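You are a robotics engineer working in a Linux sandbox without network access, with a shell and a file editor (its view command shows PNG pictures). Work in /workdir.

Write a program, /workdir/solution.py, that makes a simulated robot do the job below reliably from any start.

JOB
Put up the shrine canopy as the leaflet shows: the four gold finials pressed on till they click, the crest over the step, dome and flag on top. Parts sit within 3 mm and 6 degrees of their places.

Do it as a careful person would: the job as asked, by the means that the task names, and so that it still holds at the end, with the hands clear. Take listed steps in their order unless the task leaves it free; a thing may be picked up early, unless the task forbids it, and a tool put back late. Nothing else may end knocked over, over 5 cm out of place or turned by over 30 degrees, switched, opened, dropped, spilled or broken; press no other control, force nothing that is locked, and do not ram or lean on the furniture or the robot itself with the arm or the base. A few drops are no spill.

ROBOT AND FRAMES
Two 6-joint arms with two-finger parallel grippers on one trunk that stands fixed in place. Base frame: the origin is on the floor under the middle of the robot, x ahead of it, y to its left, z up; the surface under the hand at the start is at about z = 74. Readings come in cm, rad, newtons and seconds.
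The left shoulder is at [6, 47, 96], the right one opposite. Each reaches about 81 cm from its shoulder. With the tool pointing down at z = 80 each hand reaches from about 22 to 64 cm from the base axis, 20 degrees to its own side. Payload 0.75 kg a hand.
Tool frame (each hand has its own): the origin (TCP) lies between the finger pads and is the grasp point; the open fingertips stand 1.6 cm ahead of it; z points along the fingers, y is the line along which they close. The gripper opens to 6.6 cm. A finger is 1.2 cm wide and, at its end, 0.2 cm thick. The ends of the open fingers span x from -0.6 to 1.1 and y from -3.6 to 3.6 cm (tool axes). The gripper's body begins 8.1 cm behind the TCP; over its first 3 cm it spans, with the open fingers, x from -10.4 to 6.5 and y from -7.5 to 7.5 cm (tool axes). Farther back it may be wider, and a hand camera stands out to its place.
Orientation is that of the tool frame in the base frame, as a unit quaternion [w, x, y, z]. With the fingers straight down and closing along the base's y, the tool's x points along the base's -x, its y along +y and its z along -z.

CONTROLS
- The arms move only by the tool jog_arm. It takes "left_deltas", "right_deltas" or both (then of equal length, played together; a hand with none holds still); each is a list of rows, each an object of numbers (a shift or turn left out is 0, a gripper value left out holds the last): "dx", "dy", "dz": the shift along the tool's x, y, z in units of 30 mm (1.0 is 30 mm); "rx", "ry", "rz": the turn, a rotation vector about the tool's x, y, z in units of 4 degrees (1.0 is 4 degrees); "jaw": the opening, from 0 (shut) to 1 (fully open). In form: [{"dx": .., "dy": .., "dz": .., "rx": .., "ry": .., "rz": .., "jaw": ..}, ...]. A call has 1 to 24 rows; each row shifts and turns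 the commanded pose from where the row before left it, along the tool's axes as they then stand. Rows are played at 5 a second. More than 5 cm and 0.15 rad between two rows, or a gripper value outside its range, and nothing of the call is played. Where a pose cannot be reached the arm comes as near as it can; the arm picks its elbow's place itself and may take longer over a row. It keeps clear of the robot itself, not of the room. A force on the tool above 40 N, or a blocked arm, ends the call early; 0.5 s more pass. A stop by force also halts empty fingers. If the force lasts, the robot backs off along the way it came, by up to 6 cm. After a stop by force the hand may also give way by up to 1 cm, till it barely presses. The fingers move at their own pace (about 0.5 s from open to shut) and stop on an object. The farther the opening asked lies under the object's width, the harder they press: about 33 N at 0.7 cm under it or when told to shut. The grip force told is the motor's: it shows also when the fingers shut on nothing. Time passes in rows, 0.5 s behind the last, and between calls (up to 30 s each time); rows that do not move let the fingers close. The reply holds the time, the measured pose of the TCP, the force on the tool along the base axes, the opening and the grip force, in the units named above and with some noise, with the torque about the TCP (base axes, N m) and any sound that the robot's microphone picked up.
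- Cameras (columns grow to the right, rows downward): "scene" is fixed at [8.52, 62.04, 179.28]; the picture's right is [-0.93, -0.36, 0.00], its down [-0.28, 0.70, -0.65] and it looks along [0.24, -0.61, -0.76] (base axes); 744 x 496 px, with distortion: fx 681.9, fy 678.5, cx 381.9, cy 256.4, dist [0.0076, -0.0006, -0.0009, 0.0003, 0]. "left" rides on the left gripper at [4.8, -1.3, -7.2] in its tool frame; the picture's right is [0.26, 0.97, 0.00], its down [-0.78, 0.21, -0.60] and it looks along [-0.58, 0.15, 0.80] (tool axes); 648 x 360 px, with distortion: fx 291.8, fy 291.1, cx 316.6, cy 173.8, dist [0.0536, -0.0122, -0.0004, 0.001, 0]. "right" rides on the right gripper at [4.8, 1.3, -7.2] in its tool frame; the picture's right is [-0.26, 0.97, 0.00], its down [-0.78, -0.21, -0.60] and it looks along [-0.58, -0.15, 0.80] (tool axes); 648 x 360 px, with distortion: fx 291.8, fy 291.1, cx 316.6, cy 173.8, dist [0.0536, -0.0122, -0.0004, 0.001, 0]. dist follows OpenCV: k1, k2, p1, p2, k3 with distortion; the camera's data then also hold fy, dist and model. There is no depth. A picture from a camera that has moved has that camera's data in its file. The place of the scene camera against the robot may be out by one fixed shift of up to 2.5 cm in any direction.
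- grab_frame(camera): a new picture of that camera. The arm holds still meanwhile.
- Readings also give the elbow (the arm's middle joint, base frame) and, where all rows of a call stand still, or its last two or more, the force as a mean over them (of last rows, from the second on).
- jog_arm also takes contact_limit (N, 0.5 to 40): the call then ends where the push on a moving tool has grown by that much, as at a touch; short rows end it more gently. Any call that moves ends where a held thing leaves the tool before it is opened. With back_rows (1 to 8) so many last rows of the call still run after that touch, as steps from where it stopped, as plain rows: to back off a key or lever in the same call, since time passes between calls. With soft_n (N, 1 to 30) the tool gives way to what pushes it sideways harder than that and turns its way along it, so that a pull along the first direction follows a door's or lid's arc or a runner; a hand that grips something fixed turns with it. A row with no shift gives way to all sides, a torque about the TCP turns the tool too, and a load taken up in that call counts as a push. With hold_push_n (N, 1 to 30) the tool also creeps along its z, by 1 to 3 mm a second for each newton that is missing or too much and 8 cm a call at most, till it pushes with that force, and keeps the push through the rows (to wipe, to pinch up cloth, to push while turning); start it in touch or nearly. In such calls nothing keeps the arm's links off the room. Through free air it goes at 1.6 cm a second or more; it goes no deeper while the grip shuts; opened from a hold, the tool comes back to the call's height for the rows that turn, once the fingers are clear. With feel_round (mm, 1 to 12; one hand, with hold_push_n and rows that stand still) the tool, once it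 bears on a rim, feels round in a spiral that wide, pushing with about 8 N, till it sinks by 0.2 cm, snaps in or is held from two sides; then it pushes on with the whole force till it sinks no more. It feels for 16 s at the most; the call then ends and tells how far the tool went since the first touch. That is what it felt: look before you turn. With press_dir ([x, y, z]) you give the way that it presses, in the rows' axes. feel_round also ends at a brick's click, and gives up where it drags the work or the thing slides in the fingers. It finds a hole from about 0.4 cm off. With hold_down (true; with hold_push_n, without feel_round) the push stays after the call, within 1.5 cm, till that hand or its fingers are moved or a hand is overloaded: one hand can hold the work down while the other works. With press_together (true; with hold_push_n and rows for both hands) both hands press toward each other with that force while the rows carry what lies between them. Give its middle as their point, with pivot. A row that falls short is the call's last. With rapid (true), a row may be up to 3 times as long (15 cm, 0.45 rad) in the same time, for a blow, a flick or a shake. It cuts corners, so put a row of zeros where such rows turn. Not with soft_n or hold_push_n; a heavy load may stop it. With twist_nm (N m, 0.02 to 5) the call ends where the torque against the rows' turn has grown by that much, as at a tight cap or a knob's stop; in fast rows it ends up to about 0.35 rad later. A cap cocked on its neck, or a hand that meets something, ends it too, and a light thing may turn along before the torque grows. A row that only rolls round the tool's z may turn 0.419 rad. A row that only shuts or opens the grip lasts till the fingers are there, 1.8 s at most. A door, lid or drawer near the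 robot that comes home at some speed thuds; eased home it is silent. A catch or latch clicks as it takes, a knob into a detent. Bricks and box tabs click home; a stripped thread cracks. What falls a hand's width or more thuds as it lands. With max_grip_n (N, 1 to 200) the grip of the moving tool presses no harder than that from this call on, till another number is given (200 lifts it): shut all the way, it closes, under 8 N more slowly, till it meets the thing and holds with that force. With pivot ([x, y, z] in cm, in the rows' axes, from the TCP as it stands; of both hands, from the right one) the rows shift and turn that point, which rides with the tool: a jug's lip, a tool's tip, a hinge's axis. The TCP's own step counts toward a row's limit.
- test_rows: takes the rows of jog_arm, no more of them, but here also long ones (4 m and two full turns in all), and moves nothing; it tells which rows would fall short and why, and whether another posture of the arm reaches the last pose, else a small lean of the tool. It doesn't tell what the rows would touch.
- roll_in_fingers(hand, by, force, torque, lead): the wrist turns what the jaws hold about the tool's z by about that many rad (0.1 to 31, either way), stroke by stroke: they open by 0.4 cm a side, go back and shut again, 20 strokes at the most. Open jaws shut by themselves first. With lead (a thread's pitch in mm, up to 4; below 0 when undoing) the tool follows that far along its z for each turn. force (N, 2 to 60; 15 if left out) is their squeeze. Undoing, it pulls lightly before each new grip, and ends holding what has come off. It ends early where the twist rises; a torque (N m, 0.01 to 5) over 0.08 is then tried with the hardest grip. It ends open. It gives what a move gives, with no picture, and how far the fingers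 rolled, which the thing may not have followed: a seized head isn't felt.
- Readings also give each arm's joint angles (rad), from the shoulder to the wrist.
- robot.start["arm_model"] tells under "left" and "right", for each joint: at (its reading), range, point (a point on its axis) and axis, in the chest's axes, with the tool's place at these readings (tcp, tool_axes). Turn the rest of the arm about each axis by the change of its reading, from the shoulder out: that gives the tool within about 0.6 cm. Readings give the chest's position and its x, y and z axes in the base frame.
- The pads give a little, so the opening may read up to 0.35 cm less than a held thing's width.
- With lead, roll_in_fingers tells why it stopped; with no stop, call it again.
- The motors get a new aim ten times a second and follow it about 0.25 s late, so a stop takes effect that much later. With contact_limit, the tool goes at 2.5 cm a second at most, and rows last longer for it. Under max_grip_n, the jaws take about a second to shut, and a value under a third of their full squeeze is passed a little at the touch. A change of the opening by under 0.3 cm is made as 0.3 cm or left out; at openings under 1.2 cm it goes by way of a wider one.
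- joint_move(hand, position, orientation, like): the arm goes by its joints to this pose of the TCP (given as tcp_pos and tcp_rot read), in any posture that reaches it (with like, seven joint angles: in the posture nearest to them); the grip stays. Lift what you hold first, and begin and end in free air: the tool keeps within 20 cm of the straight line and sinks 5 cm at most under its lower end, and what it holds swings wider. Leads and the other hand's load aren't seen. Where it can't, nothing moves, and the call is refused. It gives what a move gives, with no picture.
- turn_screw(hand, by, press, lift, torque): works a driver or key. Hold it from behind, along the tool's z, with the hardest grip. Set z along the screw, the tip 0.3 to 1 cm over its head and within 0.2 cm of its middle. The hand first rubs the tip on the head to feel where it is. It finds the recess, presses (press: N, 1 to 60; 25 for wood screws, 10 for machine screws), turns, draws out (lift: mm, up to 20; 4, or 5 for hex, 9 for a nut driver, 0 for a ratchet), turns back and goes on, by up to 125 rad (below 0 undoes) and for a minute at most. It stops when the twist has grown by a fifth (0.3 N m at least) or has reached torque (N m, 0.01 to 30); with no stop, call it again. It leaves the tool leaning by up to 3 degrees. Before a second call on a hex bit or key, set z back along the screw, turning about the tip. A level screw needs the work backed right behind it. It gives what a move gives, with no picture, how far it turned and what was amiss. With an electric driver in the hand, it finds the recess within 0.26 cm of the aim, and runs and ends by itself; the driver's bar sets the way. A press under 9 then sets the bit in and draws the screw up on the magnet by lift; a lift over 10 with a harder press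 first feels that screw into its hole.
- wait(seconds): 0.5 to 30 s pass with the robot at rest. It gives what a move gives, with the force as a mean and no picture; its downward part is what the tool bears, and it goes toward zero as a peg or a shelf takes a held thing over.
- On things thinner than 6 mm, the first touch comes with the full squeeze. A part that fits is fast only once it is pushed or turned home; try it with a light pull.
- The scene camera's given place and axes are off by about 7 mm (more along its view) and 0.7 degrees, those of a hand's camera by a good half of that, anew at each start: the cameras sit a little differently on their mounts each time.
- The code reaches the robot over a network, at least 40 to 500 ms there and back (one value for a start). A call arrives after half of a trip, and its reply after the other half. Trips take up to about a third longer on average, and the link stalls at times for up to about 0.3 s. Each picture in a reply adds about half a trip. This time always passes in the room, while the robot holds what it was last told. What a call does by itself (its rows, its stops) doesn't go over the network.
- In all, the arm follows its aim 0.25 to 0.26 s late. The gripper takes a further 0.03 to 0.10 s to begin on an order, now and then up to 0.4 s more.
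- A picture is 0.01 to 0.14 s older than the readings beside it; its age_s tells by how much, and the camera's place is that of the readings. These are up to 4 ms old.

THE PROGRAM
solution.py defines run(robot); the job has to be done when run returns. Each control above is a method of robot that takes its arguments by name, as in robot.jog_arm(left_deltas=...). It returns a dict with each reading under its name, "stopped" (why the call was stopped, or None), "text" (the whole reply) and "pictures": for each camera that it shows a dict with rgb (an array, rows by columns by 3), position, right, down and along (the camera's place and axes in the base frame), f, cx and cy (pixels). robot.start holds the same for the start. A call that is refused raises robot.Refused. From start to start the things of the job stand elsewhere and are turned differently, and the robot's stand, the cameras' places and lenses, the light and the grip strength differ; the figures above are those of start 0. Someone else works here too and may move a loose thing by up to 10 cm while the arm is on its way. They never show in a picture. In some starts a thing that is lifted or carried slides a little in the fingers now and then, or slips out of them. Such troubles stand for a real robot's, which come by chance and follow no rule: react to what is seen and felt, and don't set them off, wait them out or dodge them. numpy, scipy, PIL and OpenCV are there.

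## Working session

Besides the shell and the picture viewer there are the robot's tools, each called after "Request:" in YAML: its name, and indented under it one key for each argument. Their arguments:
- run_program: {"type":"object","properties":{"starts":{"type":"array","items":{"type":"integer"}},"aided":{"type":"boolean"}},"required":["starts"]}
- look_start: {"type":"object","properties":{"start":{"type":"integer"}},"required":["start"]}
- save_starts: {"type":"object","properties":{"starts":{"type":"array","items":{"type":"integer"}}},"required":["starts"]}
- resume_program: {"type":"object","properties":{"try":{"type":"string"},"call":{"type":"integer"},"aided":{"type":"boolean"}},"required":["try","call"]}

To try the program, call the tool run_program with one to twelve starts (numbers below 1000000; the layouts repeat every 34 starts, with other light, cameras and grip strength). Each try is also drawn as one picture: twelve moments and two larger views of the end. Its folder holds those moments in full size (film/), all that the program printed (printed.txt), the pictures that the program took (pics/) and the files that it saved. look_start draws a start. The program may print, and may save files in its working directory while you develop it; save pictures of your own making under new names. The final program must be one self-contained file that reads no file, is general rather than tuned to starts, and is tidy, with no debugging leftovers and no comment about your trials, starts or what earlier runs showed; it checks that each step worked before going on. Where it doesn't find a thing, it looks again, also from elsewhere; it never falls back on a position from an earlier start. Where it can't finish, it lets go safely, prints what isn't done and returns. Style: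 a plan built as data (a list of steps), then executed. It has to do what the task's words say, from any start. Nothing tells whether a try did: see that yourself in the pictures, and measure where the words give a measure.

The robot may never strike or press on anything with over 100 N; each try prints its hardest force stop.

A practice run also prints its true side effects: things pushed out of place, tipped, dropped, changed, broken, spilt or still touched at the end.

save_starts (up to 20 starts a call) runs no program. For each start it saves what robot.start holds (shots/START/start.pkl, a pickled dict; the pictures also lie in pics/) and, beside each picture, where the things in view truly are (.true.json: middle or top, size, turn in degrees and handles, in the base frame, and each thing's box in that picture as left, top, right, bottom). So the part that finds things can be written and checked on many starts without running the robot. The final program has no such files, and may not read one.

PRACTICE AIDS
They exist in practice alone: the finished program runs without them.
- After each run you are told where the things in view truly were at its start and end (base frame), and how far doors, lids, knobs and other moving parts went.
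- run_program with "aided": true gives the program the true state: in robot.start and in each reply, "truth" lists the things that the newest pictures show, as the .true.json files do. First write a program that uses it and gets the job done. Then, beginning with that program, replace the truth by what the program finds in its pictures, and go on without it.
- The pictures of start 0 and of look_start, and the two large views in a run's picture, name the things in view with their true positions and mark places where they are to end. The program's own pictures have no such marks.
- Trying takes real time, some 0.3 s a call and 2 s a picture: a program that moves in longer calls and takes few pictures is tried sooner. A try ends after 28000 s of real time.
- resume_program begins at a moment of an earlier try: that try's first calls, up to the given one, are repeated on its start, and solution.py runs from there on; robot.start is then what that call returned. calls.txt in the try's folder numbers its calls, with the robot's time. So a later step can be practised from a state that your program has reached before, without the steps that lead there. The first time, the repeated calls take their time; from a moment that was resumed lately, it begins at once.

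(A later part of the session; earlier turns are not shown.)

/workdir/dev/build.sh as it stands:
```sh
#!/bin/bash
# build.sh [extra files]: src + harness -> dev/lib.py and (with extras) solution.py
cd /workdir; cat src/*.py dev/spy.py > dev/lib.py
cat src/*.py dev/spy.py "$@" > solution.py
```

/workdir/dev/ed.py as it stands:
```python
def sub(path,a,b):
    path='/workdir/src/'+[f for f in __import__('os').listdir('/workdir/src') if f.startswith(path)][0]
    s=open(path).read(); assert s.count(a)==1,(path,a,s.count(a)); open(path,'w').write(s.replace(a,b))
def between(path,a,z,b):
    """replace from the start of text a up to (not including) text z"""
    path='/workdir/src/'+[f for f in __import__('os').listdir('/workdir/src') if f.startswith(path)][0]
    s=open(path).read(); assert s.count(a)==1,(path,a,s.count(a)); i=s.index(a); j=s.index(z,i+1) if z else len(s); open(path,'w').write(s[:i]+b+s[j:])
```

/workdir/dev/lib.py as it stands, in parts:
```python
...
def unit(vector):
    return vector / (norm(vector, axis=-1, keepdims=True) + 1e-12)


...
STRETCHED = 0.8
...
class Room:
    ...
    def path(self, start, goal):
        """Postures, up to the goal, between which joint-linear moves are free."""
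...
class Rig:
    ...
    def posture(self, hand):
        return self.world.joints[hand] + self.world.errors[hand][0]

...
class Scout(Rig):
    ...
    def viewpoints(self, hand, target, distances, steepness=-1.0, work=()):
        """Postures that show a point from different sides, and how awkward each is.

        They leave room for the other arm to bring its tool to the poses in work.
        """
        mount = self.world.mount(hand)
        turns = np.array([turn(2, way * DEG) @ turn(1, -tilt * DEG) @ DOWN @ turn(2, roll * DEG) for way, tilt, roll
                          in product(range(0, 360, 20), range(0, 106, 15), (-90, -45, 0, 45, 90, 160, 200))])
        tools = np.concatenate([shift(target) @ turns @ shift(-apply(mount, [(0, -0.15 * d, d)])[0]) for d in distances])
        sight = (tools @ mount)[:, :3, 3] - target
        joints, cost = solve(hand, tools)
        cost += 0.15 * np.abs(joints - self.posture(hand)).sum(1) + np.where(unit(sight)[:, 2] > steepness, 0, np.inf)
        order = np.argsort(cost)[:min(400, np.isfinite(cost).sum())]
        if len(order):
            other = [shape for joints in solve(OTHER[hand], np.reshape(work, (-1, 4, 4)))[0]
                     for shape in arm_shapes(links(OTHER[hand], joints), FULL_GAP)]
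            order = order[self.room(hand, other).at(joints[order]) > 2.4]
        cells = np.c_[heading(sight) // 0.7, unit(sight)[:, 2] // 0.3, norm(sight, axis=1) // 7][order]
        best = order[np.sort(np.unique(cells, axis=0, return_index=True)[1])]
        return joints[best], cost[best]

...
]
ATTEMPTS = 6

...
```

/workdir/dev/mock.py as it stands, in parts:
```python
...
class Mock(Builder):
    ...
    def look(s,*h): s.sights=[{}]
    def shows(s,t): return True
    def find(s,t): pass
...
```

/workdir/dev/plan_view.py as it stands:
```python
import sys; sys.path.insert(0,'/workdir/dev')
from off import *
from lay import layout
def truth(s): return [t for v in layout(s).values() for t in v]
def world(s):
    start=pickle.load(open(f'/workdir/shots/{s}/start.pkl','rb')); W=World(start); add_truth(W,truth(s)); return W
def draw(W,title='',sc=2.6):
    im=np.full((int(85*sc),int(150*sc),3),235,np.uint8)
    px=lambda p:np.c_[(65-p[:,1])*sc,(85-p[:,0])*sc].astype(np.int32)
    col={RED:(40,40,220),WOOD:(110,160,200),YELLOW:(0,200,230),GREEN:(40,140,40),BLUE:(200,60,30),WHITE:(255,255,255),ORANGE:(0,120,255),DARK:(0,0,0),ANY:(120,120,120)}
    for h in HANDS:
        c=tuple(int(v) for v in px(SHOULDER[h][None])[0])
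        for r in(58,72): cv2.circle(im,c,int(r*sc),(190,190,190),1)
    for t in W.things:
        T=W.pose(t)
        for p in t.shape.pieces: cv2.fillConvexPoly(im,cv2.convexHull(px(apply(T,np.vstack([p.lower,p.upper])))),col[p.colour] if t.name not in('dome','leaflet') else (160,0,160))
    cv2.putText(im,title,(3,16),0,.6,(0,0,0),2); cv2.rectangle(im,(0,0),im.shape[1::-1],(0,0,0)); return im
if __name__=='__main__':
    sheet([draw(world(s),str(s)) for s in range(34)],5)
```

```bash
cd /workdir && python3 - <<'E'
import sys; sys.path.insert(0,'dev')
from ed import *
sub('65','''        cost += 0.15 * np.abs(joints - self.posture(hand)).sum(1) + np.where(unit(sight)[:, 2] > steepness, 0, np.inf)
''','''        cost += 0.15 * np.abs(joints - self.posture(hand)).sum(1) + 5 * (joints[:, 2] < STRETCHED + 0.1)
        cost += np.where(unit(sight)[:, 2] > steepness, 0, np.inf)
''')
sub('95','ATTEMPTS = 6','ATTEMPTS = 8')
E
bash dev/build.sh
(FAST=1 OMP_NUM_THREADS=1 timeout 560 python3 dev/mock.py 23 2 > tmp/o1 2>&1 & FAST=1 OMP_NUM_THREADS=1 timeout 560 python3 dev/mock.py 32 8 > tmp/o2 2>&1; wait); tail -n 12 tmp/o1 tmp/o2 | cut -c1-250
```

```text
==> tmp/o1 <==
    ~~~~~~^^^^^^^^^^^^^^^^^^^^^
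  File "/workdir/dev/lib.py", line 2194, in fit
    self.bring([part for part in parts if part.seat is None and not part.fast], place)
    ~~~~~~~~~~^^^^^^^^^^^^^^^^^^^^^^^^^^^^^^^^^^^^^^^^^^^^^^^^^^^^^^^^^^^^^^^^^^^^^^^^
  File "/workdir/dev/lib.py", line 2160, in bring
    self.seat(part, place, spin)
    ~~~~~~~~~^^^^^^^^^^^^^^^^^^^
  File "/workdir/dev/lib.py", line 2181, in seat
    if not part.fast and (part.name in PLAY or not self.shows(part, 0.6) or not self.sits(part, place)):
                                                   ~~~~~~~~~~^^^^^^^^^^^
TypeError: Mock.shows() takes 2 positional arguments but 3 were given
2 cpu 11 28 flR90 DOWN DRAW-pl scL30 raL45 raL16 piL45

==> tmp/o2 <==
    ~~~~~~^^^^^^^^^^^^^^^^^^^^^
  File "/workdir/dev/lib.py", line 2261, in clear_way
    self.bring([thing], hole)
    ~~~~~~~~~~^^^^^^^^^^^^^^^
  File "/workdir/dev/lib.py", line 2160, in bring
    self.seat(part, place, spin)
    ~~~~~~~~~^^^^^^^^^^^^^^^^^^^
  File "/workdir/dev/lib.py", line 2181, in seat
    if not part.fast and (part.name in PLAY or not self.shows(part, 0.6) or not self.sits(part, place)):
                                                   ~~~~~~~~~~^^^^^^^^^^^
TypeError: Mock.shows() takes 2 positional arguments but 3 were given
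8 cpu 4 6 flR90 DOWN doR0
```

```bash
cd /workdir && sed -i 's/def shows(s,t)/def shows(s,t,e=0)/; s/def shows(self,t)/def shows(self,t,e=0)/' dev/mock.py; grep -n "def shows" dev/mock.py; (FAST=1 OMP_NUM_THREADS=1 timeout 560 python3 dev/mock.py 23 2 > tmp/o1 2>&1 & FAST=1 OMP_NUM_THREADS=1 timeout 560 python3 dev/mock.py 32 8 > tmp/o2 2>&1; wait); tail -n 12 tmp/o1 tmp/o2 | cut -c1-250
```

```text
35:    def shows(s,t,e=0): return True
==> tmp/o1 <==
23 cpu 70 96 flR105 DOWN doR0 DRAW-pl scR60 raR16 raR16 piR15 piR30 piR45 piL45 roR0 fiR0 fiR15 fiR15 fiR30 crR0 doR0 flR105 > > OK
2 cpu 16 90 flR90 DOWN DRAW-pl scL30 raL45 raL16 piL45 piL15 piL30 piL15 roR15 fiL45 fiL30 fiL15 fiL0 crR15 doR120 > flR105 > OK

==> tmp/o2 <==
32 cpu 70 109 doR0 DRAW-pl scL45 raL45 > raL16 piL15 > piL30 piL45 piL30 roR0 fiL15 x DOWN fiR15 fiL45 fiL30 fiL15 crR0 doR0 flR100 > OK
8 cpu 15 99 flR90 DOWN doR0 DRAW-pl scL45 raL45 > raL16 piL45 piL15 piL30 piL15 roR15 fiL45 fiL30 fiL15 fiL0 crR0 doR15 flR100 > OK
```

Request:
run_program:
  starts: [2,32,23,25,28,29,33,8,1,3,5,12]
  aided: true

```text
start 2: the program ran to its end; ended at 2019 s after 1449 calls; force stops 0; side effects: none; picture: runs/031_start2/film.png
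truly, at the start (base frame, cm): canopy plinth middle [50.5, -2.8, 75.4], turned -93.0 degrees; pillar middle [56.8, 34.5, 82.4], turned -93.0 degrees; pillar middle [56.5, 28.9, 82.4], turned -93.0 degrees; pillar middle [56.3, 23.3, 82.4], turned -93.0 degrees; pillar middle [56.1, 17.7, 82.4], turned -93.0 degrees; back screen middle [63.4, 25.8, 80.7], turned -93.0 degrees; side railing middle [49.2, 32.4, 77.2], turned -93.0 degrees; side railing middle [48.7, 20.4, 77.2], turned -93.0 degrees; canopy roof middle [58.4, -33.2, 77.7], turned -98.0 degrees; dome middle [31.9, -24.7, 76.5], turned -171.0 degrees; saffron flag middle [34.3, -11.2, 74.4], turned -55.0 degrees; crest middle [43.1, -37.6, 77.6], turned -98.0 degrees; gold finial middle [42.3, 35.1, 77.7], turned -93.0 degrees; gold finial middle [42.1, 29.5, 77.7], turned -93.0 degrees; gold finial middle [41.8, 23.9, 77.7], turned -93.0 degrees; gold finial middle [41.6, 18.3, 77.7], turned -93.0 degrees
truly, at the end (base frame, cm): canopy plinth middle [41.0, 0.6, 75.4], turned -89.0 degrees; pillar middle [36.1, -6.8, 83.2], turned -134.0 degrees; pillar middle [35.9, 7.9, 83.2], turned -135.0 degrees; pillar middle [47.8, -6.7, 83.2], turned -134.0 degrees; back screen middle [47.8, 0.6, 81.5], turned -90.0 degrees; side railing middle [42.0, -6.8, 78.0], turned 1.0 degrees; canopy roof middle [41.9, 0.6, 90.7], turned -89.0 degrees; dome middle [41.9, 0.6, 94.3], turned -36.0 degrees; saffron flag middle [42.0, -0.8, 99.4], turned -87.0 degrees; crest middle [35.1, 0.5, 91.6], turned -90.0 degrees; gold finial middle [47.8, -6.7, 91.7], turned 47.0 degrees; gold finial middle [35.9, 7.9, 91.7], turned -104.0 degrees; gold finial middle [36.1, -6.8, 91.7], turned 135.0 degrees; gold finial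 middle [47.7, 8.1, 91.7], turned -103.0 degrees
crest: the crest does not go in
crest: there is no spot to lay the crest on
crest: there is no spot to lay the crest on
crest: there is no spot to lay the crest on
crest: there is no spot to lay the crest on
The shrine canopy is up.

start 32: the program ran to its end; ended at 1371 s after 1273 calls; force stops 0; side effects: none; picture: runs/031_start32/film.png
truly, at the start (base frame, cm): canopy plinth middle [55.6, -11.7, 75.4], turned -98.0 degrees; pillar middle [55.4, 25.0, 82.4], turned -82.0 degrees; pillar middle [56.1, 19.5, 82.4], turned -82.0 degrees; pillar middle [56.9, 13.9, 82.4], turned -82.0 degrees; pillar middle [57.7, 8.4, 82.4], turned -82.0 degrees; back screen middle [63.5, 17.7, 80.7], turned -82.0 degrees; side railing middle [48.3, 21.6, 77.2], turned -82.0 degrees; side railing middle [49.9, 9.7, 77.2], turned -82.0 degrees; canopy roof middle [53.7, -45.7, 77.7], turned -95.0 degrees; dome middle [37.0, -8.0, 77.1], turned 162.0 degrees; saffron flag middle [56.0, -26.3, 74.4], turned -105.0 degrees; crest middle [38.7, -51.1, 77.6], turned -95.0 degrees; gold finial middle [41.0, 23.0, 77.7], turned -82.0 degrees; gold finial middle [41.8, 17.5, 77.7], turned -82.0 degrees; gold finial middle [42.6, 11.9, 77.7], turned -82.0 degrees; gold finial middle [43.3, 6.4, 77.7], turned -82.0 degrees
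truly, at the end (base frame, cm): canopy plinth middle [38.6, -9.1, 75.4], turned -91.0 degrees; pillar middle [45.3, -16.6, 83.2], turned -136.0 degrees; pillar middle [33.5, -16.5, 83.2], turned -56.0 degrees; pillar middle [33.7, -1.7, 83.2], turned -107.0 degrees; back screen middle [45.4, -9.2, 81.5], turned -91.0 degrees; side railing middle [39.4, -16.5, 78.0], turned 179.0 degrees; canopy roof middle [39.5, -9.2, 90.7], turned -91.0 degrees; dome middle [39.6, -9.2, 94.3], turned -131.0 degrees; saffron flag middle [39.6, -10.6, 99.4], turned -89.0 degrees; crest middle [32.8, -9.0, 91.6], turned -91.0 degrees; gold finial middle [33.5, -16.5, 91.7], turned -120.0 degrees; gold finial middle [45.3, -16.6, 91.7], turned -121.0 degrees; gold finial middle [33.7, -1.7, 91.7], turned -91.0 degrees; roof board middle [48.8, -45.3, 75.0], turned -95.0 degrees
dome: stopped in row 10 (right hand): the held thing left the tool; the commanded pose is now the measured one
flag: the flag does not go in
The shrine canopy is up.

start 23: the program ran to its end; ended at 1414 s after 996 calls; force stops 0; side effects: none; picture: runs/031_start23/film.png
truly, at the start (base frame, cm): canopy plinth middle [50.0, -31.4, 75.4], turned -78.0 degrees; pillar middle [52.0, 9.1, 82.4], turned -88.0 degrees; pillar middle [52.2, 3.5, 82.4], turned -88.0 degrees; pillar middle [52.4, -2.1, 82.4], turned -88.0 degrees; pillar middle [52.6, -7.7, 82.4], turned -88.0 degrees; back screen middle [59.3, 0.9, 80.7], turned -88.0 degrees; side railing middle [44.6, 6.4, 77.2], turned -88.0 degrees; side railing middle [45.0, -5.6, 77.2], turned -88.0 degrees; canopy roof middle [51.4, -57.0, 77.7], turned -89.0 degrees; dome middle [33.0, -31.6, 77.1], turned 11.0 degrees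; saffron flag middle [30.2, -40.7, 74.4], turned -165.0 degrees; crest middle [37.1, -63.9, 77.6], turned -89.0 degrees; gold finial middle [37.5, 8.5, 77.7], turned -88.0 degrees; gold finial middle [37.7, 2.9, 77.7], turned -88.0 degrees; gold finial middle [37.9, -2.7, 77.7], turned -88.0 degrees; gold finial middle [38.1, -8.3, 77.7], turned -88.0 degrees
truly, at the end (base frame, cm): canopy plinth middle [35.3, -23.8, 75.4], turned -90.0 degrees; pillar middle [30.3, -16.3, 83.2], turned -152.0 degrees; pillar middle [30.2, -31.1, 83.2], turned 135.0 degrees; pillar middle [42.0, -31.2, 83.2], turned -61.0 degrees; back screen middle [42.0, -23.8, 81.5], turned -90.0 degrees; side railing middle [36.2, -16.4, 78.0], turned 180.0 degrees; side railing middle [36.2, -31.2, 78.0], turned 180.0 degrees; canopy roof middle [36.2, -23.7, 90.7], turned -91.0 degrees; dome middle [36.1, -23.7, 94.3], turned 25.0 degrees; saffron flag middle [36.1, -25.1, 99.4], turned -90.0 degrees; crest middle [29.4, -23.6, 91.6], turned -91.0 degrees; gold finial middle [30.3, -16.3, 91.7], turned -136.0 degrees; gold finial middle [30.2, -31.1, 91.7], turned -121.0 degrees; gold finial middle [42.0, -31.2, 91.7], turned -122.0 degrees; gold finial middle [42.1, -16.4, 91.7], turned 179.0 degrees; roof board middle [46.4, -57.2, 75.0], turned -89.0 degrees
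The shrine canopy is up.

start 25: the program ran to its end; ended at 1088 s after 959 calls; force stops 1, the hardest at 47 N; side effects: none; picture: runs/031_start25/film.png
truly, at the start (base frame, cm): canopy plinth middle [50.4, -18.8, 75.4], turned -121.0 degrees; pillar middle [51.5, 18.3, 82.4], turned -91.0 degrees; pillar middle [51.4, 12.7, 82.4], turned -91.0 degrees; pillar middle [51.3, 7.1, 82.4], turned -91.0 degrees; pillar middle [51.3, 1.5, 82.4], turned -91.0 degrees; back screen middle [58.4, 9.8, 80.7], turned -91.0 degrees; side railing middle [43.9, 16.0, 77.2], turned -91.0 degrees; side railing middle [43.8, 4.0, 77.2], turned -91.0 degrees; canopy roof middle [52.7, -49.5, 77.7], turned -93.0 degrees; dome middle [32.8, -31.0, 77.1], turned -169.0 degrees; crest middle [37.9, -55.4, 77.6], turned -93.0 degrees; gold finial middle [37.0, 18.5, 77.7], turned -91.0 degrees; gold finial middle [36.9, 12.9, 77.7], turned -91.0 degrees; gold finial middle [36.8, 7.3, 77.7], turned -91.0 degrees; gold finial middle [36.8, 1.7, 77.7], turned -91.0 degrees; pillar board middle [47.4, 9.9, 75.3], turned -91.0 degrees
truly, at the end (base frame, cm): canopy plinth middle [36.4, -16.9, 75.4], turned -89.0 degrees; pillar middle [31.5, -24.4, 83.2], turned 151.0 degrees; pillar middle [43.3, -24.2, 83.2], turned -74.0 degrees; back screen middle [43.1, -16.8, 81.5], turned -89.0 degrees; side railing middle [37.4, -24.2, 78.0], turned -179.0 degrees; canopy roof middle [37.3, -16.9, 90.7], turned -89.0 degrees; dome middle [37.4, -16.8, 94.3], turned -127.0 degrees; saffron flag middle [37.4, -18.2, 99.4], turned -88.0 degrees; crest middle [30.5, -17.0, 91.6], turned -89.0 degrees; gold finial middle [31.3, -9.6, 91.7], turned -14.0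 degrees; gold finial middle [43.1, -9.4, 91.7], turned -103.0 degrees; gold finial middle [31.5, -24.4, 91.7], turned -104.0 degrees; gold finial middle [43.3, -24.2, 91.7], turned -59.0 degrees; roof board middle [47.7, -49.3, 75.0], turned -93.0 degrees
flag: stopped in row 2 (right hand): the force on the tool passed its limit at 47 N (the readings are from after the stop); the commanded pose is now the measured one
flag: the flag does not sit in its place
The shrine canopy is up.

start 28: the program ran to its end; ended at 1091 s after 915 calls; force stops 0; side effects: none; picture: runs/031_start28/film.png
truly, at the start (base frame, cm): canopy plinth middle [46.1, -6.7, 75.4], turned -84.0 degrees; pillar middle [47.6, 29.0, 82.4], turned -92.0 degrees; pillar middle [47.4, 23.4, 82.4], turned -92.0 degrees; pillar middle [47.2, 17.8, 82.4], turned -92.0 degrees; pillar middle [47.1, 12.2, 82.4], turned -92.0 degrees; back screen middle [54.3, 20.4, 80.7], turned -92.0 degrees; side railing middle [40.0, 26.8, 77.2], turned -92.0 degrees; side railing middle [39.7, 14.8, 77.2], turned -92.0 degrees; canopy roof middle [48.9, -40.8, 77.7], turned -100.0 degrees; dome middle [42.4, -21.4, 77.1], turned 179.0 degrees; saffron flag middle [36.7, -13.9, 74.4], turned -2.0 degrees; crest middle [33.4, -44.8, 77.6], turned -100.0 degrees; gold finial middle [33.1, 29.4, 77.7], turned -92.0 degrees; gold finial middle [32.9, 23.8, 77.7], turned -92.0 degrees; gold finial middle [32.8, 18.2, 77.7], turned -92.0 degrees; gold finial middle [32.6, 12.6, 77.7], turned -92.0 degrees
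truly, at the end (base frame, cm): canopy plinth middle [32.4, -2.7, 75.4], turned -92.0 degrees; pillar middle [39.5, 4.5, 83.2], turned -136.0 degrees; pillar middle [39.0, -10.2, 83.2], turned -151.0 degrees; pillar middle [27.3, -9.9, 83.2], turned -123.0 degrees; pillar middle [27.7, 4.9, 83.2], turned -106.0 degrees; back screen middle [39.2, -3.0, 81.5], turned -92.0 degrees; side railing middle [33.2, -10.1, 78.0], turned 178.0 degrees; side railing middle [33.6, 4.6, 78.0], turned 178.0 degrees; canopy roof middle [33.4, -2.6, 90.7], turned -92.0 degrees; dome middle [33.4, -2.6, 94.3], turned -101.0 degrees; saffron flag middle [33.4, -4.0, 99.4], turned -91.0 degrees; crest middle [26.6, -2.3, 91.6], turned -91.0 degrees; gold finial middle [39.5, 4.5, 91.7], turned -91.0 degrees; gold finial middle [27.7, 4.9, 91.7], turned -121.0 degrees; gold finial middle [27.3, -9.9, 91.7], turned -78.0 degrees; gold finial middle [39.0, -10.2, 91.7], turned -46.0 degrees
The shrine canopy is up.

start 29: the program ran to its end; ended at 1345 s after 983 calls; force stops 0; side effects: none; picture: runs/031_start29/film.png
truly, at the start (base frame, cm): canopy plinth middle [55.6, -4.0, 75.4], turned -76.0 degrees; pillar middle [61.0, 33.9, 82.4], turned -90.0 degrees; pillar middle [61.0, 28.3, 82.4], turned -90.0 degrees; pillar middle [61.0, 22.7, 82.4], turned -90.0 degrees; pillar middle [61.0, 17.1, 82.4], turned -90.0 degrees; back screen middle [68.0, 25.5, 80.7], turned -90.0 degrees; side railing middle [53.5, 31.5, 77.2], turned -90.0 degrees; side railing middle [53.5, 19.5, 77.2], turned -90.0 degrees; canopy roof middle [64.5, -30.8, 77.7], turned -84.0 degrees; dome middle [39.8, -34.9, 77.1], turned -122.0 degrees; saffron flag middle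 [54.6, -49.0, 74.4], turned 27.0 degrees; crest middle [50.8, -38.8, 77.6], turned -84.0 degrees; gold finial middle [46.5, 33.9, 77.7], turned -90.0 degrees; gold finial middle [46.5, 28.3, 77.7], turned -90.0 degrees; gold finial middle [46.5, 22.7, 77.7], turned -90.0 degrees; gold finial middle [46.5, 17.1, 77.7], turned -90.0 degrees
truly, at the end (base frame, cm): canopy plinth middle [46.6, -0.5, 75.4], turned -90.0 degrees; pillar middle [41.6, -7.9, 83.2], turned -136.0 degrees; pillar middle [53.3, -8.0, 83.2], turned -135.0 degrees; side railing middle [47.6, -8.0, 78.0], turned 180.0 degrees; canopy roof middle [47.5, -0.6, 90.7], turned -91.0 degrees; dome middle [47.5, -0.6, 94.3], turned 158.0 degrees; saffron flag middle [47.4, -2.0, 99.4], turned -94.0 degrees; crest middle [40.7, -0.5, 91.6], turned -91.0 degrees; gold finial middle [53.3, -8.0, 91.7], turned 45.0 degrees; gold finial middle [41.6, -7.9, 91.7], turned -15.0 degrees; gold finial middle [41.7, 6.9, 91.7], turned -150.0 degrees; gold finial middle [53.4, 6.8, 91.7], turned -28.0 degrees
right railing: the railing is not where it was
The shrine canopy is up.

start 33: the program ran to its end; ended at 1341 s after 1023 calls; force stops 0; side effects: none; picture: runs/031_start33/film.png
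truly, at the start (base frame, cm): canopy plinth middle [51.1, -0.6, 75.4], turned -84.0 degrees; pillar middle [52.0, 33.8, 82.4], turned -93.0 degrees; pillar middle [51.8, 28.2, 82.4], turned -93.0 degrees; pillar middle [51.5, 22.6, 82.4], turned -93.0 degrees; pillar middle [51.2, 17.0, 82.4], turned -93.0 degrees; back screen middle [58.6, 25.0, 80.7], turned -93.0 degrees; side railing middle [44.4, 31.7, 77.2], turned -93.0 degrees; side railing middle [43.8, 19.8, 77.2], turned -93.0 degrees; canopy roof middle [52.0, -31.5, 77.7], turned -90.0 degrees; dome middle [33.7, -11.2, 76.5], turned 158.0 degrees; saffron flag middle [36.7, -53.9, 74.4], turned 30.0 degrees; crest middle [37.5, -38.1, 77.6], turned -90.0 degrees; gold finial middle [37.6, 34.5, 77.7], turned -93.0 degrees; gold finial middle [37.3, 28.9, 77.7], turned -93.0 degrees; gold finial middle [37.0, 23.3, 77.7], turned -93.0 degrees; gold finial middle [36.7, 17.7, 77.7], turned -93.0 degrees
truly, at the end (base frame, cm): canopy plinth middle [35.8, 0.3, 75.4], turned -92.0 degrees; pillar middle [42.8, 7.4, 83.2], turned -137.0 degrees; pillar middle [42.4, -7.4, 83.2], turned -150.0 degrees; back screen middle [42.6, 0.0, 81.5], turned -92.0 degrees; side railing middle [36.9, 7.6, 78.0], turned 178.0 degrees; canopy roof middle [36.6, 0.2, 90.7], turned -92.0 degrees; dome middle [36.7, 0.2, 94.3], turned 123.0 degrees; saffron flag middle [36.7, -1.2, 99.4], turned -91.0 degrees; crest middle [29.8, 0.3, 91.6], turned -92.0 degrees; gold finial middle [42.4, -7.4, 91.7], turned -16.0 degrees; gold finial middle [42.8, 7.4, 91.7], turned -122.0 degrees; gold finial middle [30.5, -7.0, 91.7], turned -78.0 degrees; roof board middle [47.0, -31.5, 75.0], turned -90.0 degrees; pillar board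 middle [47.5, 25.6, 75.3], turned -93.0 degrees
back screen: the screen is not where it was
The shrine canopy is up.

start 8: the program ran to its end; ended at 1409 s after 1014 calls; force stops 0; side effects: none; picture: runs/031_start8/film.png
truly, at the start (base frame, cm): canopy plinth middle [56.0, -8.6, 75.4], turned -88.0 degrees; pillar middle [56.6, 26.7, 82.4], turned -96.0 degrees; pillar middle [56.1, 21.1, 82.4], turned -96.0 degrees; pillar middle [55.5, 15.6, 82.4], turned -96.0 degrees; pillar middle [54.9, 10.0, 82.4], turned -96.0 degrees; back screen middle [62.7, 17.7, 80.7], turned -96.0 degrees; side railing middle [48.9, 25.1, 77.2], turned -96.0 degrees; side railing middle [47.7, 13.1, 77.2], turned -96.0 degrees; canopy roof middle [55.8, -37.9, 77.7], turned -93.0 degrees; dome middle [35.7, -7.8, 77.1], turned -102.0 degrees; saffron flag middle [39.6, -19.6, 74.4], turned 109.0 degrees; crest middle [41.1, -43.9, 77.6], turned -93.0 degrees; gold finial middle [42.2, 28.2, 77.7], turned -96.0 degrees; gold finial middle [41.6, 22.6, 77.7], turned -96.0 degrees; gold finial middle [41.1, 17.0, 77.7], turned -96.0 degrees; gold finial middle [40.5, 11.4, 77.7], turned -96.0 degrees
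truly, at the end (base frame, cm): canopy plinth middle [39.9, -4.6, 75.4], turned -90.0 degrees; pillar middle [46.7, 2.7, 83.2], turned -117.0 degrees; pillar middle [34.9, -12.1, 83.2], turned -135.0 degrees; pillar middle [34.9, 2.7, 83.2], turned -121.0 degrees; pillar middle [46.7, -12.1, 83.2], turned -151.0 degrees; back screen middle [46.7, -4.6, 81.5], turned -90.0 degrees; side railing middle [40.8, -12.0, 78.0], turned -180.0 degrees; side railing middle [40.9, 2.7, 78.0], turned 180.0 degrees; canopy roof middle [40.8, -4.7, 90.7], turned -90.0 degrees; dome middle [40.8, -4.7, 94.3], turned -126.0 degrees; saffron flag middle [40.9, -6.0, 99.4], turned -87.0 degrees; crest middle [34.0, -4.8, 91.6], turned -91.0 degrees; gold finial middle [46.7, -12.1, 91.7], turned 30.0 degrees; gold finial middle [34.9, 2.7, 91.7], turned -119.0 degrees; gold finial middle [46.7, 2.7, 91.7], turned -111.0 degrees; gold finial middle [34.9, -12.1, 91.7], turned -44.0 degrees
back screen: the screen is not where it was
The shrine canopy is up.

start 1: the program ran to its end; ended at 984 s after 889 calls; force stops 0; side effects: none; picture: runs/031_start1/film.png
truly, at the start (base frame, cm): canopy plinth middle [55.8, -10.7, 75.4], turned -65.0 degrees; pillar middle [55.9, 31.0, 82.4], turned -89.0 degrees; pillar middle [56.0, 25.4, 82.4], turned -89.0 degrees; pillar middle [56.1, 19.8, 82.4], turned -89.0 degrees; pillar middle [56.2, 14.2, 82.4], turned -89.0 degrees; back screen middle [63.1, 22.7, 80.7], turned -89.0 degrees; side railing middle [48.5, 28.5, 77.2], turned -89.0 degrees; side railing middle [48.6, 16.5, 77.2], turned -89.0 degrees; canopy roof middle [58.9, -38.8, 77.7], turned -84.0 degrees; dome middle [43.7, -32.3, 77.9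], turned -84.0 degrees; saffron flag middle [33.1, -31.3, 74.5], turned -99.0 degrees; crest middle [45.2, -46.8, 77.6], turned -84.0 degrees; gold finial middle [41.4, 30.8, 77.7], turned -89.0 degrees; gold finial middle [41.5, 25.2, 77.7], turned -89.0 degrees; gold finial middle [41.6, 19.6, 77.7], turned -89.0 degrees; gold finial middle [41.7, 14.0, 77.7], turned -89.0 degrees
truly, at the end (base frame, cm): canopy plinth middle [40.7, -0.7, 75.4], turned -91.0 degrees; pillar middle [35.6, -7.9, 83.2], turned -123.0 degrees; pillar middle [47.4, -8.2, 83.2], turned -137.0 degrees; back screen middle [47.6, -0.8, 81.5], turned -91.0 degrees; side railing middle [41.5, -8.1, 78.0], turned -1.0 degrees; canopy roof middle [41.6, -0.6, 90.7], turned -92.0 degrees; dome middle [41.5, -0.6, 94.3], turned -24.0 degrees; saffron flag middle [41.5, -2.1, 99.4], turned -90.0 degrees; crest middle [34.8, -0.4, 91.6], turned -92.0 degrees; gold finial middle [47.4, -8.2, 91.7], turned 43.0 degrees; gold finial middle [35.9, 6.9, 91.7], turned -107.0 degrees; gold finial middle [47.7, 6.5, 91.7], turned -121.0 degrees; gold finial middle [35.6, -7.9, 91.7], turned -47.0 degrees; roof board middle [53.9, -39.3, 75.0], turned -84.0 degrees
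The shrine canopy is up.

start 3: the program ran to its end; ended at 1303 s after 970 calls; force stops 1, the hardest at 40 N; side effects: none; picture: runs/031_start3/film.png
truly, at the start (base frame, cm): canopy plinth middle [56.3, -21.6, 75.4], turned -80.0 degrees; pillar middle [55.7, 17.9, 82.4], turned -87.0 degrees; pillar middle [56.0, 12.3, 82.4], turned -87.0 degrees; pillar middle [56.3, 6.7, 82.4], turned -87.0 degrees; pillar middle [56.6, 1.1, 82.4], turned -87.0 degrees; back screen middle [63.2, 9.8, 80.7], turned -87.0 degrees; side railing middle [48.4, 15.1, 77.2], turned -87.0 degrees; side railing middle [49.0, 3.1, 77.2], turned -87.0 degrees; canopy roof middle [57.6, -49.0, 77.7], turned -90.0 degrees; dome middle [35.0, -44.7, 77.1], turned -135.0 degrees; saffron flag middle [39.7, -12.7, 74.4], turned 99.0 degrees; crest middle [43.1, -55.7, 77.6], turned -90.0 degrees; gold finial middle [41.3, 17.1, 77.7], turned -87.0 degrees; gold finial middle [41.6, 11.5, 77.7], turned -87.0 degrees; gold finial middle [41.9, 5.9, 77.7], turned -87.0 degrees; gold finial middle [42.1, 0.3, 77.7], turned -87.0 degrees
truly, at the end (base frame, cm): canopy plinth middle [40.1, -14.7, 75.4], turned -91.0 degrees; pillar middle [35.0, -22.0, 83.2], turned -62.0 degrees; pillar middle [46.8, -22.2, 83.2], turned 163.0 degrees; back screen middle [46.9, -14.8, 81.5], turned -91.0 degrees; side railing middle [41.0, -22.1, 78.0], turned 179.0 degrees; canopy roof middle [41.0, -14.7, 90.7], turned -91.0 degrees; dome middle [41.1, -14.7, 94.3], turned -110.0 degrees; saffron flag middle [41.1, -16.1, 99.4], turned -89.0 degrees; crest middle [34.3, -14.5, 91.6], turned -91.0 degrees; gold finial middle [47.1, -7.4, 91.7], turned 13.0 degrees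; gold finial middle [35.0, -22.0, 91.7], turned 133.0 degrees; gold finial middle [46.8, -22.2, 91.7], turned -76.0 degrees; roof board middle [52.5, -49.0, 75.0], turned -90.0 degrees
back screen: the screen does not sit in its place
front right pillar: stopped (right hand): the force on the tool passed its limit at 40 N (the readings are from after the stop); the commanded pose is now the measured one
The shrine canopy is up.

start 5: the program ran to its end; ended at 1126 s after 900 calls; force stops 0; side effects: none; picture: runs/031_start5/film.png
truly, at the start (base frame, cm): canopy plinth middle [46.1, -14.8, 75.4], turned -76.0 degrees; pillar middle [47.5, 23.7, 82.4], turned -88.0 degrees; pillar middle [47.7, 18.1, 82.4], turned -88.0 degrees; pillar middle [47.9, 12.5, 82.4], turned -88.0 degrees; pillar middle [48.1, 6.9, 82.4], turned -88.0 degrees; back screen middle [54.8, 15.6, 80.7], turned -88.0 degrees; side railing middle [40.1, 21.1, 77.2], turned -88.0 degrees; side railing middle [40.5, 9.1, 77.2], turned -88.0 degrees; canopy roof middle [49.2, -43.6, 77.7], turned -84.0 degrees; dome middle [28.8, -15.7, 77.1], turned 20.0 degrees; saffron flag middle [28.2, -49.0, 74.4], turned 50.0 degrees; crest middle [35.5, -51.8, 77.6], turned -84.0 degrees; gold finial middle [33.0, 23.2, 77.7], turned -88.0 degrees; gold finial middle [33.2, 17.6, 77.7], turned -88.0 degrees; gold finial middle [33.4, 12.0, 77.7], turned -88.0 degrees; gold finial middle [33.6, 6.4, 77.7], turned -88.0 degrees
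truly, at the end (base frame, cm): canopy plinth middle [31.9, -9.0, 75.4], turned -92.0 degrees; pillar middle [26.6, -16.3, 83.2], turned -150.0 degrees; pillar middle [38.4, -16.8, 83.2], turned 131.0 degrees; back screen middle [38.7, -9.3, 81.5], turned -92.0 degrees; side railing middle [32.5, -16.5, 78.0], turned 177.0 degrees; canopy roof middle [32.8, -9.1, 90.7], turned -92.0 degrees; dome middle [32.8, -9.1, 94.3], turned 33.0 degrees; saffron flag middle [32.8, -10.5, 99.4], turned -90.0 degrees; gold finial middle [38.4, -16.8, 91.7], turned 59.0 degrees; gold finial middle [26.6, -16.3, 91.7], turned -108.0 degrees; gold finial middle [39.0, -1.9, 91.7], turned -61.0 degrees; gold finial middle [27.1, -1.5, 91.7], turned 58.0 degrees; roof board middle [44.2, -44.2, 75.0], turned -84.0 degrees
The shrine canopy is up.

start 12: the program ran to its end; ended at 1632 s after 1268 calls; force stops 0; side effects: none; picture: runs/031_start12/film.png
truly, at the start (base frame, cm): canopy plinth middle [57.5, -18.3, 75.4], turned -103.0 degrees; pillar middle [62.2, 17.3, 82.4], turned -99.0 degrees; pillar middle [61.3, 11.8, 82.4], turned -99.0 degrees; pillar middle [60.4, 6.3, 82.4], turned -99.0 degrees; pillar middle [59.5, 0.7, 82.4], turned -99.0 degrees; back screen middle [67.8, 7.9, 80.7], turned -99.0 degrees; side railing middle [54.4, 16.2, 77.2], turned -99.0 degrees; side railing middle [52.5, 4.3, 77.2], turned -99.0 degrees; canopy roof middle [63.4, -47.1, 77.7], turned -88.0 degrees; dome middle [40.4, -25.4, 77.1], turned 162.0 degrees; saffron flag middle [38.6, -52.7, 74.4], turned 32.0 degrees; crest middle [49.1, -54.1, 77.6], turned -88.0 degrees; gold finial middle [47.9, 19.6, 77.7], turned -99.0 degrees; gold finial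 middle [47.0, 14.1, 77.7], turned -99.0 degrees; gold finial middle [46.1, 8.6, 77.7], turned -99.0 degrees; gold finial middle [45.2, 3.1, 77.7], turned -99.0 degrees
truly, at the end (base frame, cm): canopy plinth middle [45.4, -14.1, 75.4], turned -88.0 degrees; pillar middle [40.6, -21.7, 83.2], turned 165.0 degrees; pillar middle [52.0, -6.6, 83.2], turned -133.0 degrees; pillar middle [40.2, -6.9, 83.2], turned -118.0 degrees; back screen middle [52.2, -13.9, 81.5], turned -88.0 degrees; side railing middle [46.1, -6.7, 78.0], turned -179.0 degrees; side railing middle [46.6, -21.5, 78.0], turned -179.0 degrees; canopy roof middle [46.4, -14.2, 90.7], turned -89.0 degrees; dome middle [46.3, -14.2, 94.3], turned 160.0 degrees; saffron flag middle [46.3, -15.5, 99.4], turned -89.0 degrees; crest middle [39.6, -14.4, 91.6], turned -90.0 degrees; gold finial middle [52.0, -6.6, 91.7], turned -14.0 degrees; gold finial middle [40.2, -6.9, 91.7], turned -26.0 degrees; gold finial middle [40.6, -21.7, 91.7], turned -89.0 degrees; gold finial middle [52.4, -21.4, 91.7], turned -74.0 degrees
bring the screen within reach: the railing is not where it was
left railing: the railing is not where it was
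crest: the crest is not where it was
The shrine canopy is up.
```

```bash
cd /workdir && cp -r src tmp/src_031 2>/dev/null; ls; ls runs 2>/dev/null | tail -5; python3 dev/sum.py 031 2>&1 | tail -80
```

```text
dev
pics
runs
shots
solution.py
src
start0
tmp
031_start3
031_start32
031_start33
031_start5
031_start8
## 031_start1 889 END t 984.2 cpu 195 bad,flagyaw ([], 1.0)
## 031_start12 1268 END t 1632.2 cpu 321 bad,flagyaw ([], -1.0)
    190 the railing is not where it was | reach_screen draw_tray draw reach_for insist @ bring the screen within reach
    430 the railing is not where it was | fetch take pick reach_for insist @ left railing
   1040 the crest is not where it was | seat run lower measure insist @ crest
## 031_start2 1449 END t 2018.4 cpu 280 bad,flagyaw ([], 2.0)
    857 the crest does not go in | seat run @ crest
    952 there is no spot to lay the crest on | fetch lay_aside set_down @ crest
## 031_start23 996 END t 1414.2 cpu 212 bad,flagyaw ([], 0.0)
## 031_start25 959 END t 1087.9 cpu 218 bad,flagyaw ([], 1.0)
    839 TEXT jog_arm stopped in row 2 (right hand): the force on the tool passed its limit at 47 N (the readings are from after the stop); the commanded pose is now the meas @ flag
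    839 stopped in row 2 (right hand): the force on the tool passed its limit at 47 N (the readings are from after the stop); the commanded pose is now the measured one | fe @ flag
    900 the flag does not sit in its place | seat @ flag
## 031_start28 915 END t 1091.2 cpu 226 bad,flagyaw ([], 1.0)
## 031_start29 983 END t 1344.8 cpu 205 bad,flagyaw ([], -4.0)
    199 the railing is not where it was | fetch take pick reach_for insist @ right railing
## 031_start3 970 END t 1302.5 cpu 220 bad,flagyaw ([], 2.0)
    201 the screen does not sit in its place | seat @ back screen
    478 TEXT joint_move stopped (right hand): the force on the tool passed its limit at 40 N (the readings are from after the stop); the commanded pose is now the measured o @ front right pillar
    478 stopped (right hand): the force on the tool passed its limit at 40 N (the readings are from after the stop); the commanded pose is now the measured one | seat run ap @ front right pillar
## 031_start32 1273 END t 1371.3 cpu 236 bad,flagyaw ([], 2.0)
    952 TEXT jog_arm stopped in row 10 (right hand): the held thing left the tool; the commanded pose is now the measured one @ dome
    952 stopped in row 10 (right hand): the held thing left the tool; the commanded pose is now the measured one | fetch take pick lift glide play call @ dome
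   1175 the flag does not go in | seat run @ flag
## 031_start33 1023 END t 1340.8 cpu 256 bad,flagyaw ([], 1.0)
    192 the screen is not where it was | fetch take pick reach_for insist @ back screen
## 031_start5 900 END t 1126.0 cpu 202 bad,flagyaw ([], 2.0)
## 031_start8 1014 END t 1408.8 cpu 220 bad,flagyaw ([], 3.0)
    178 the screen is not where it was | fetch take pick reach_for insist @ back screen
```

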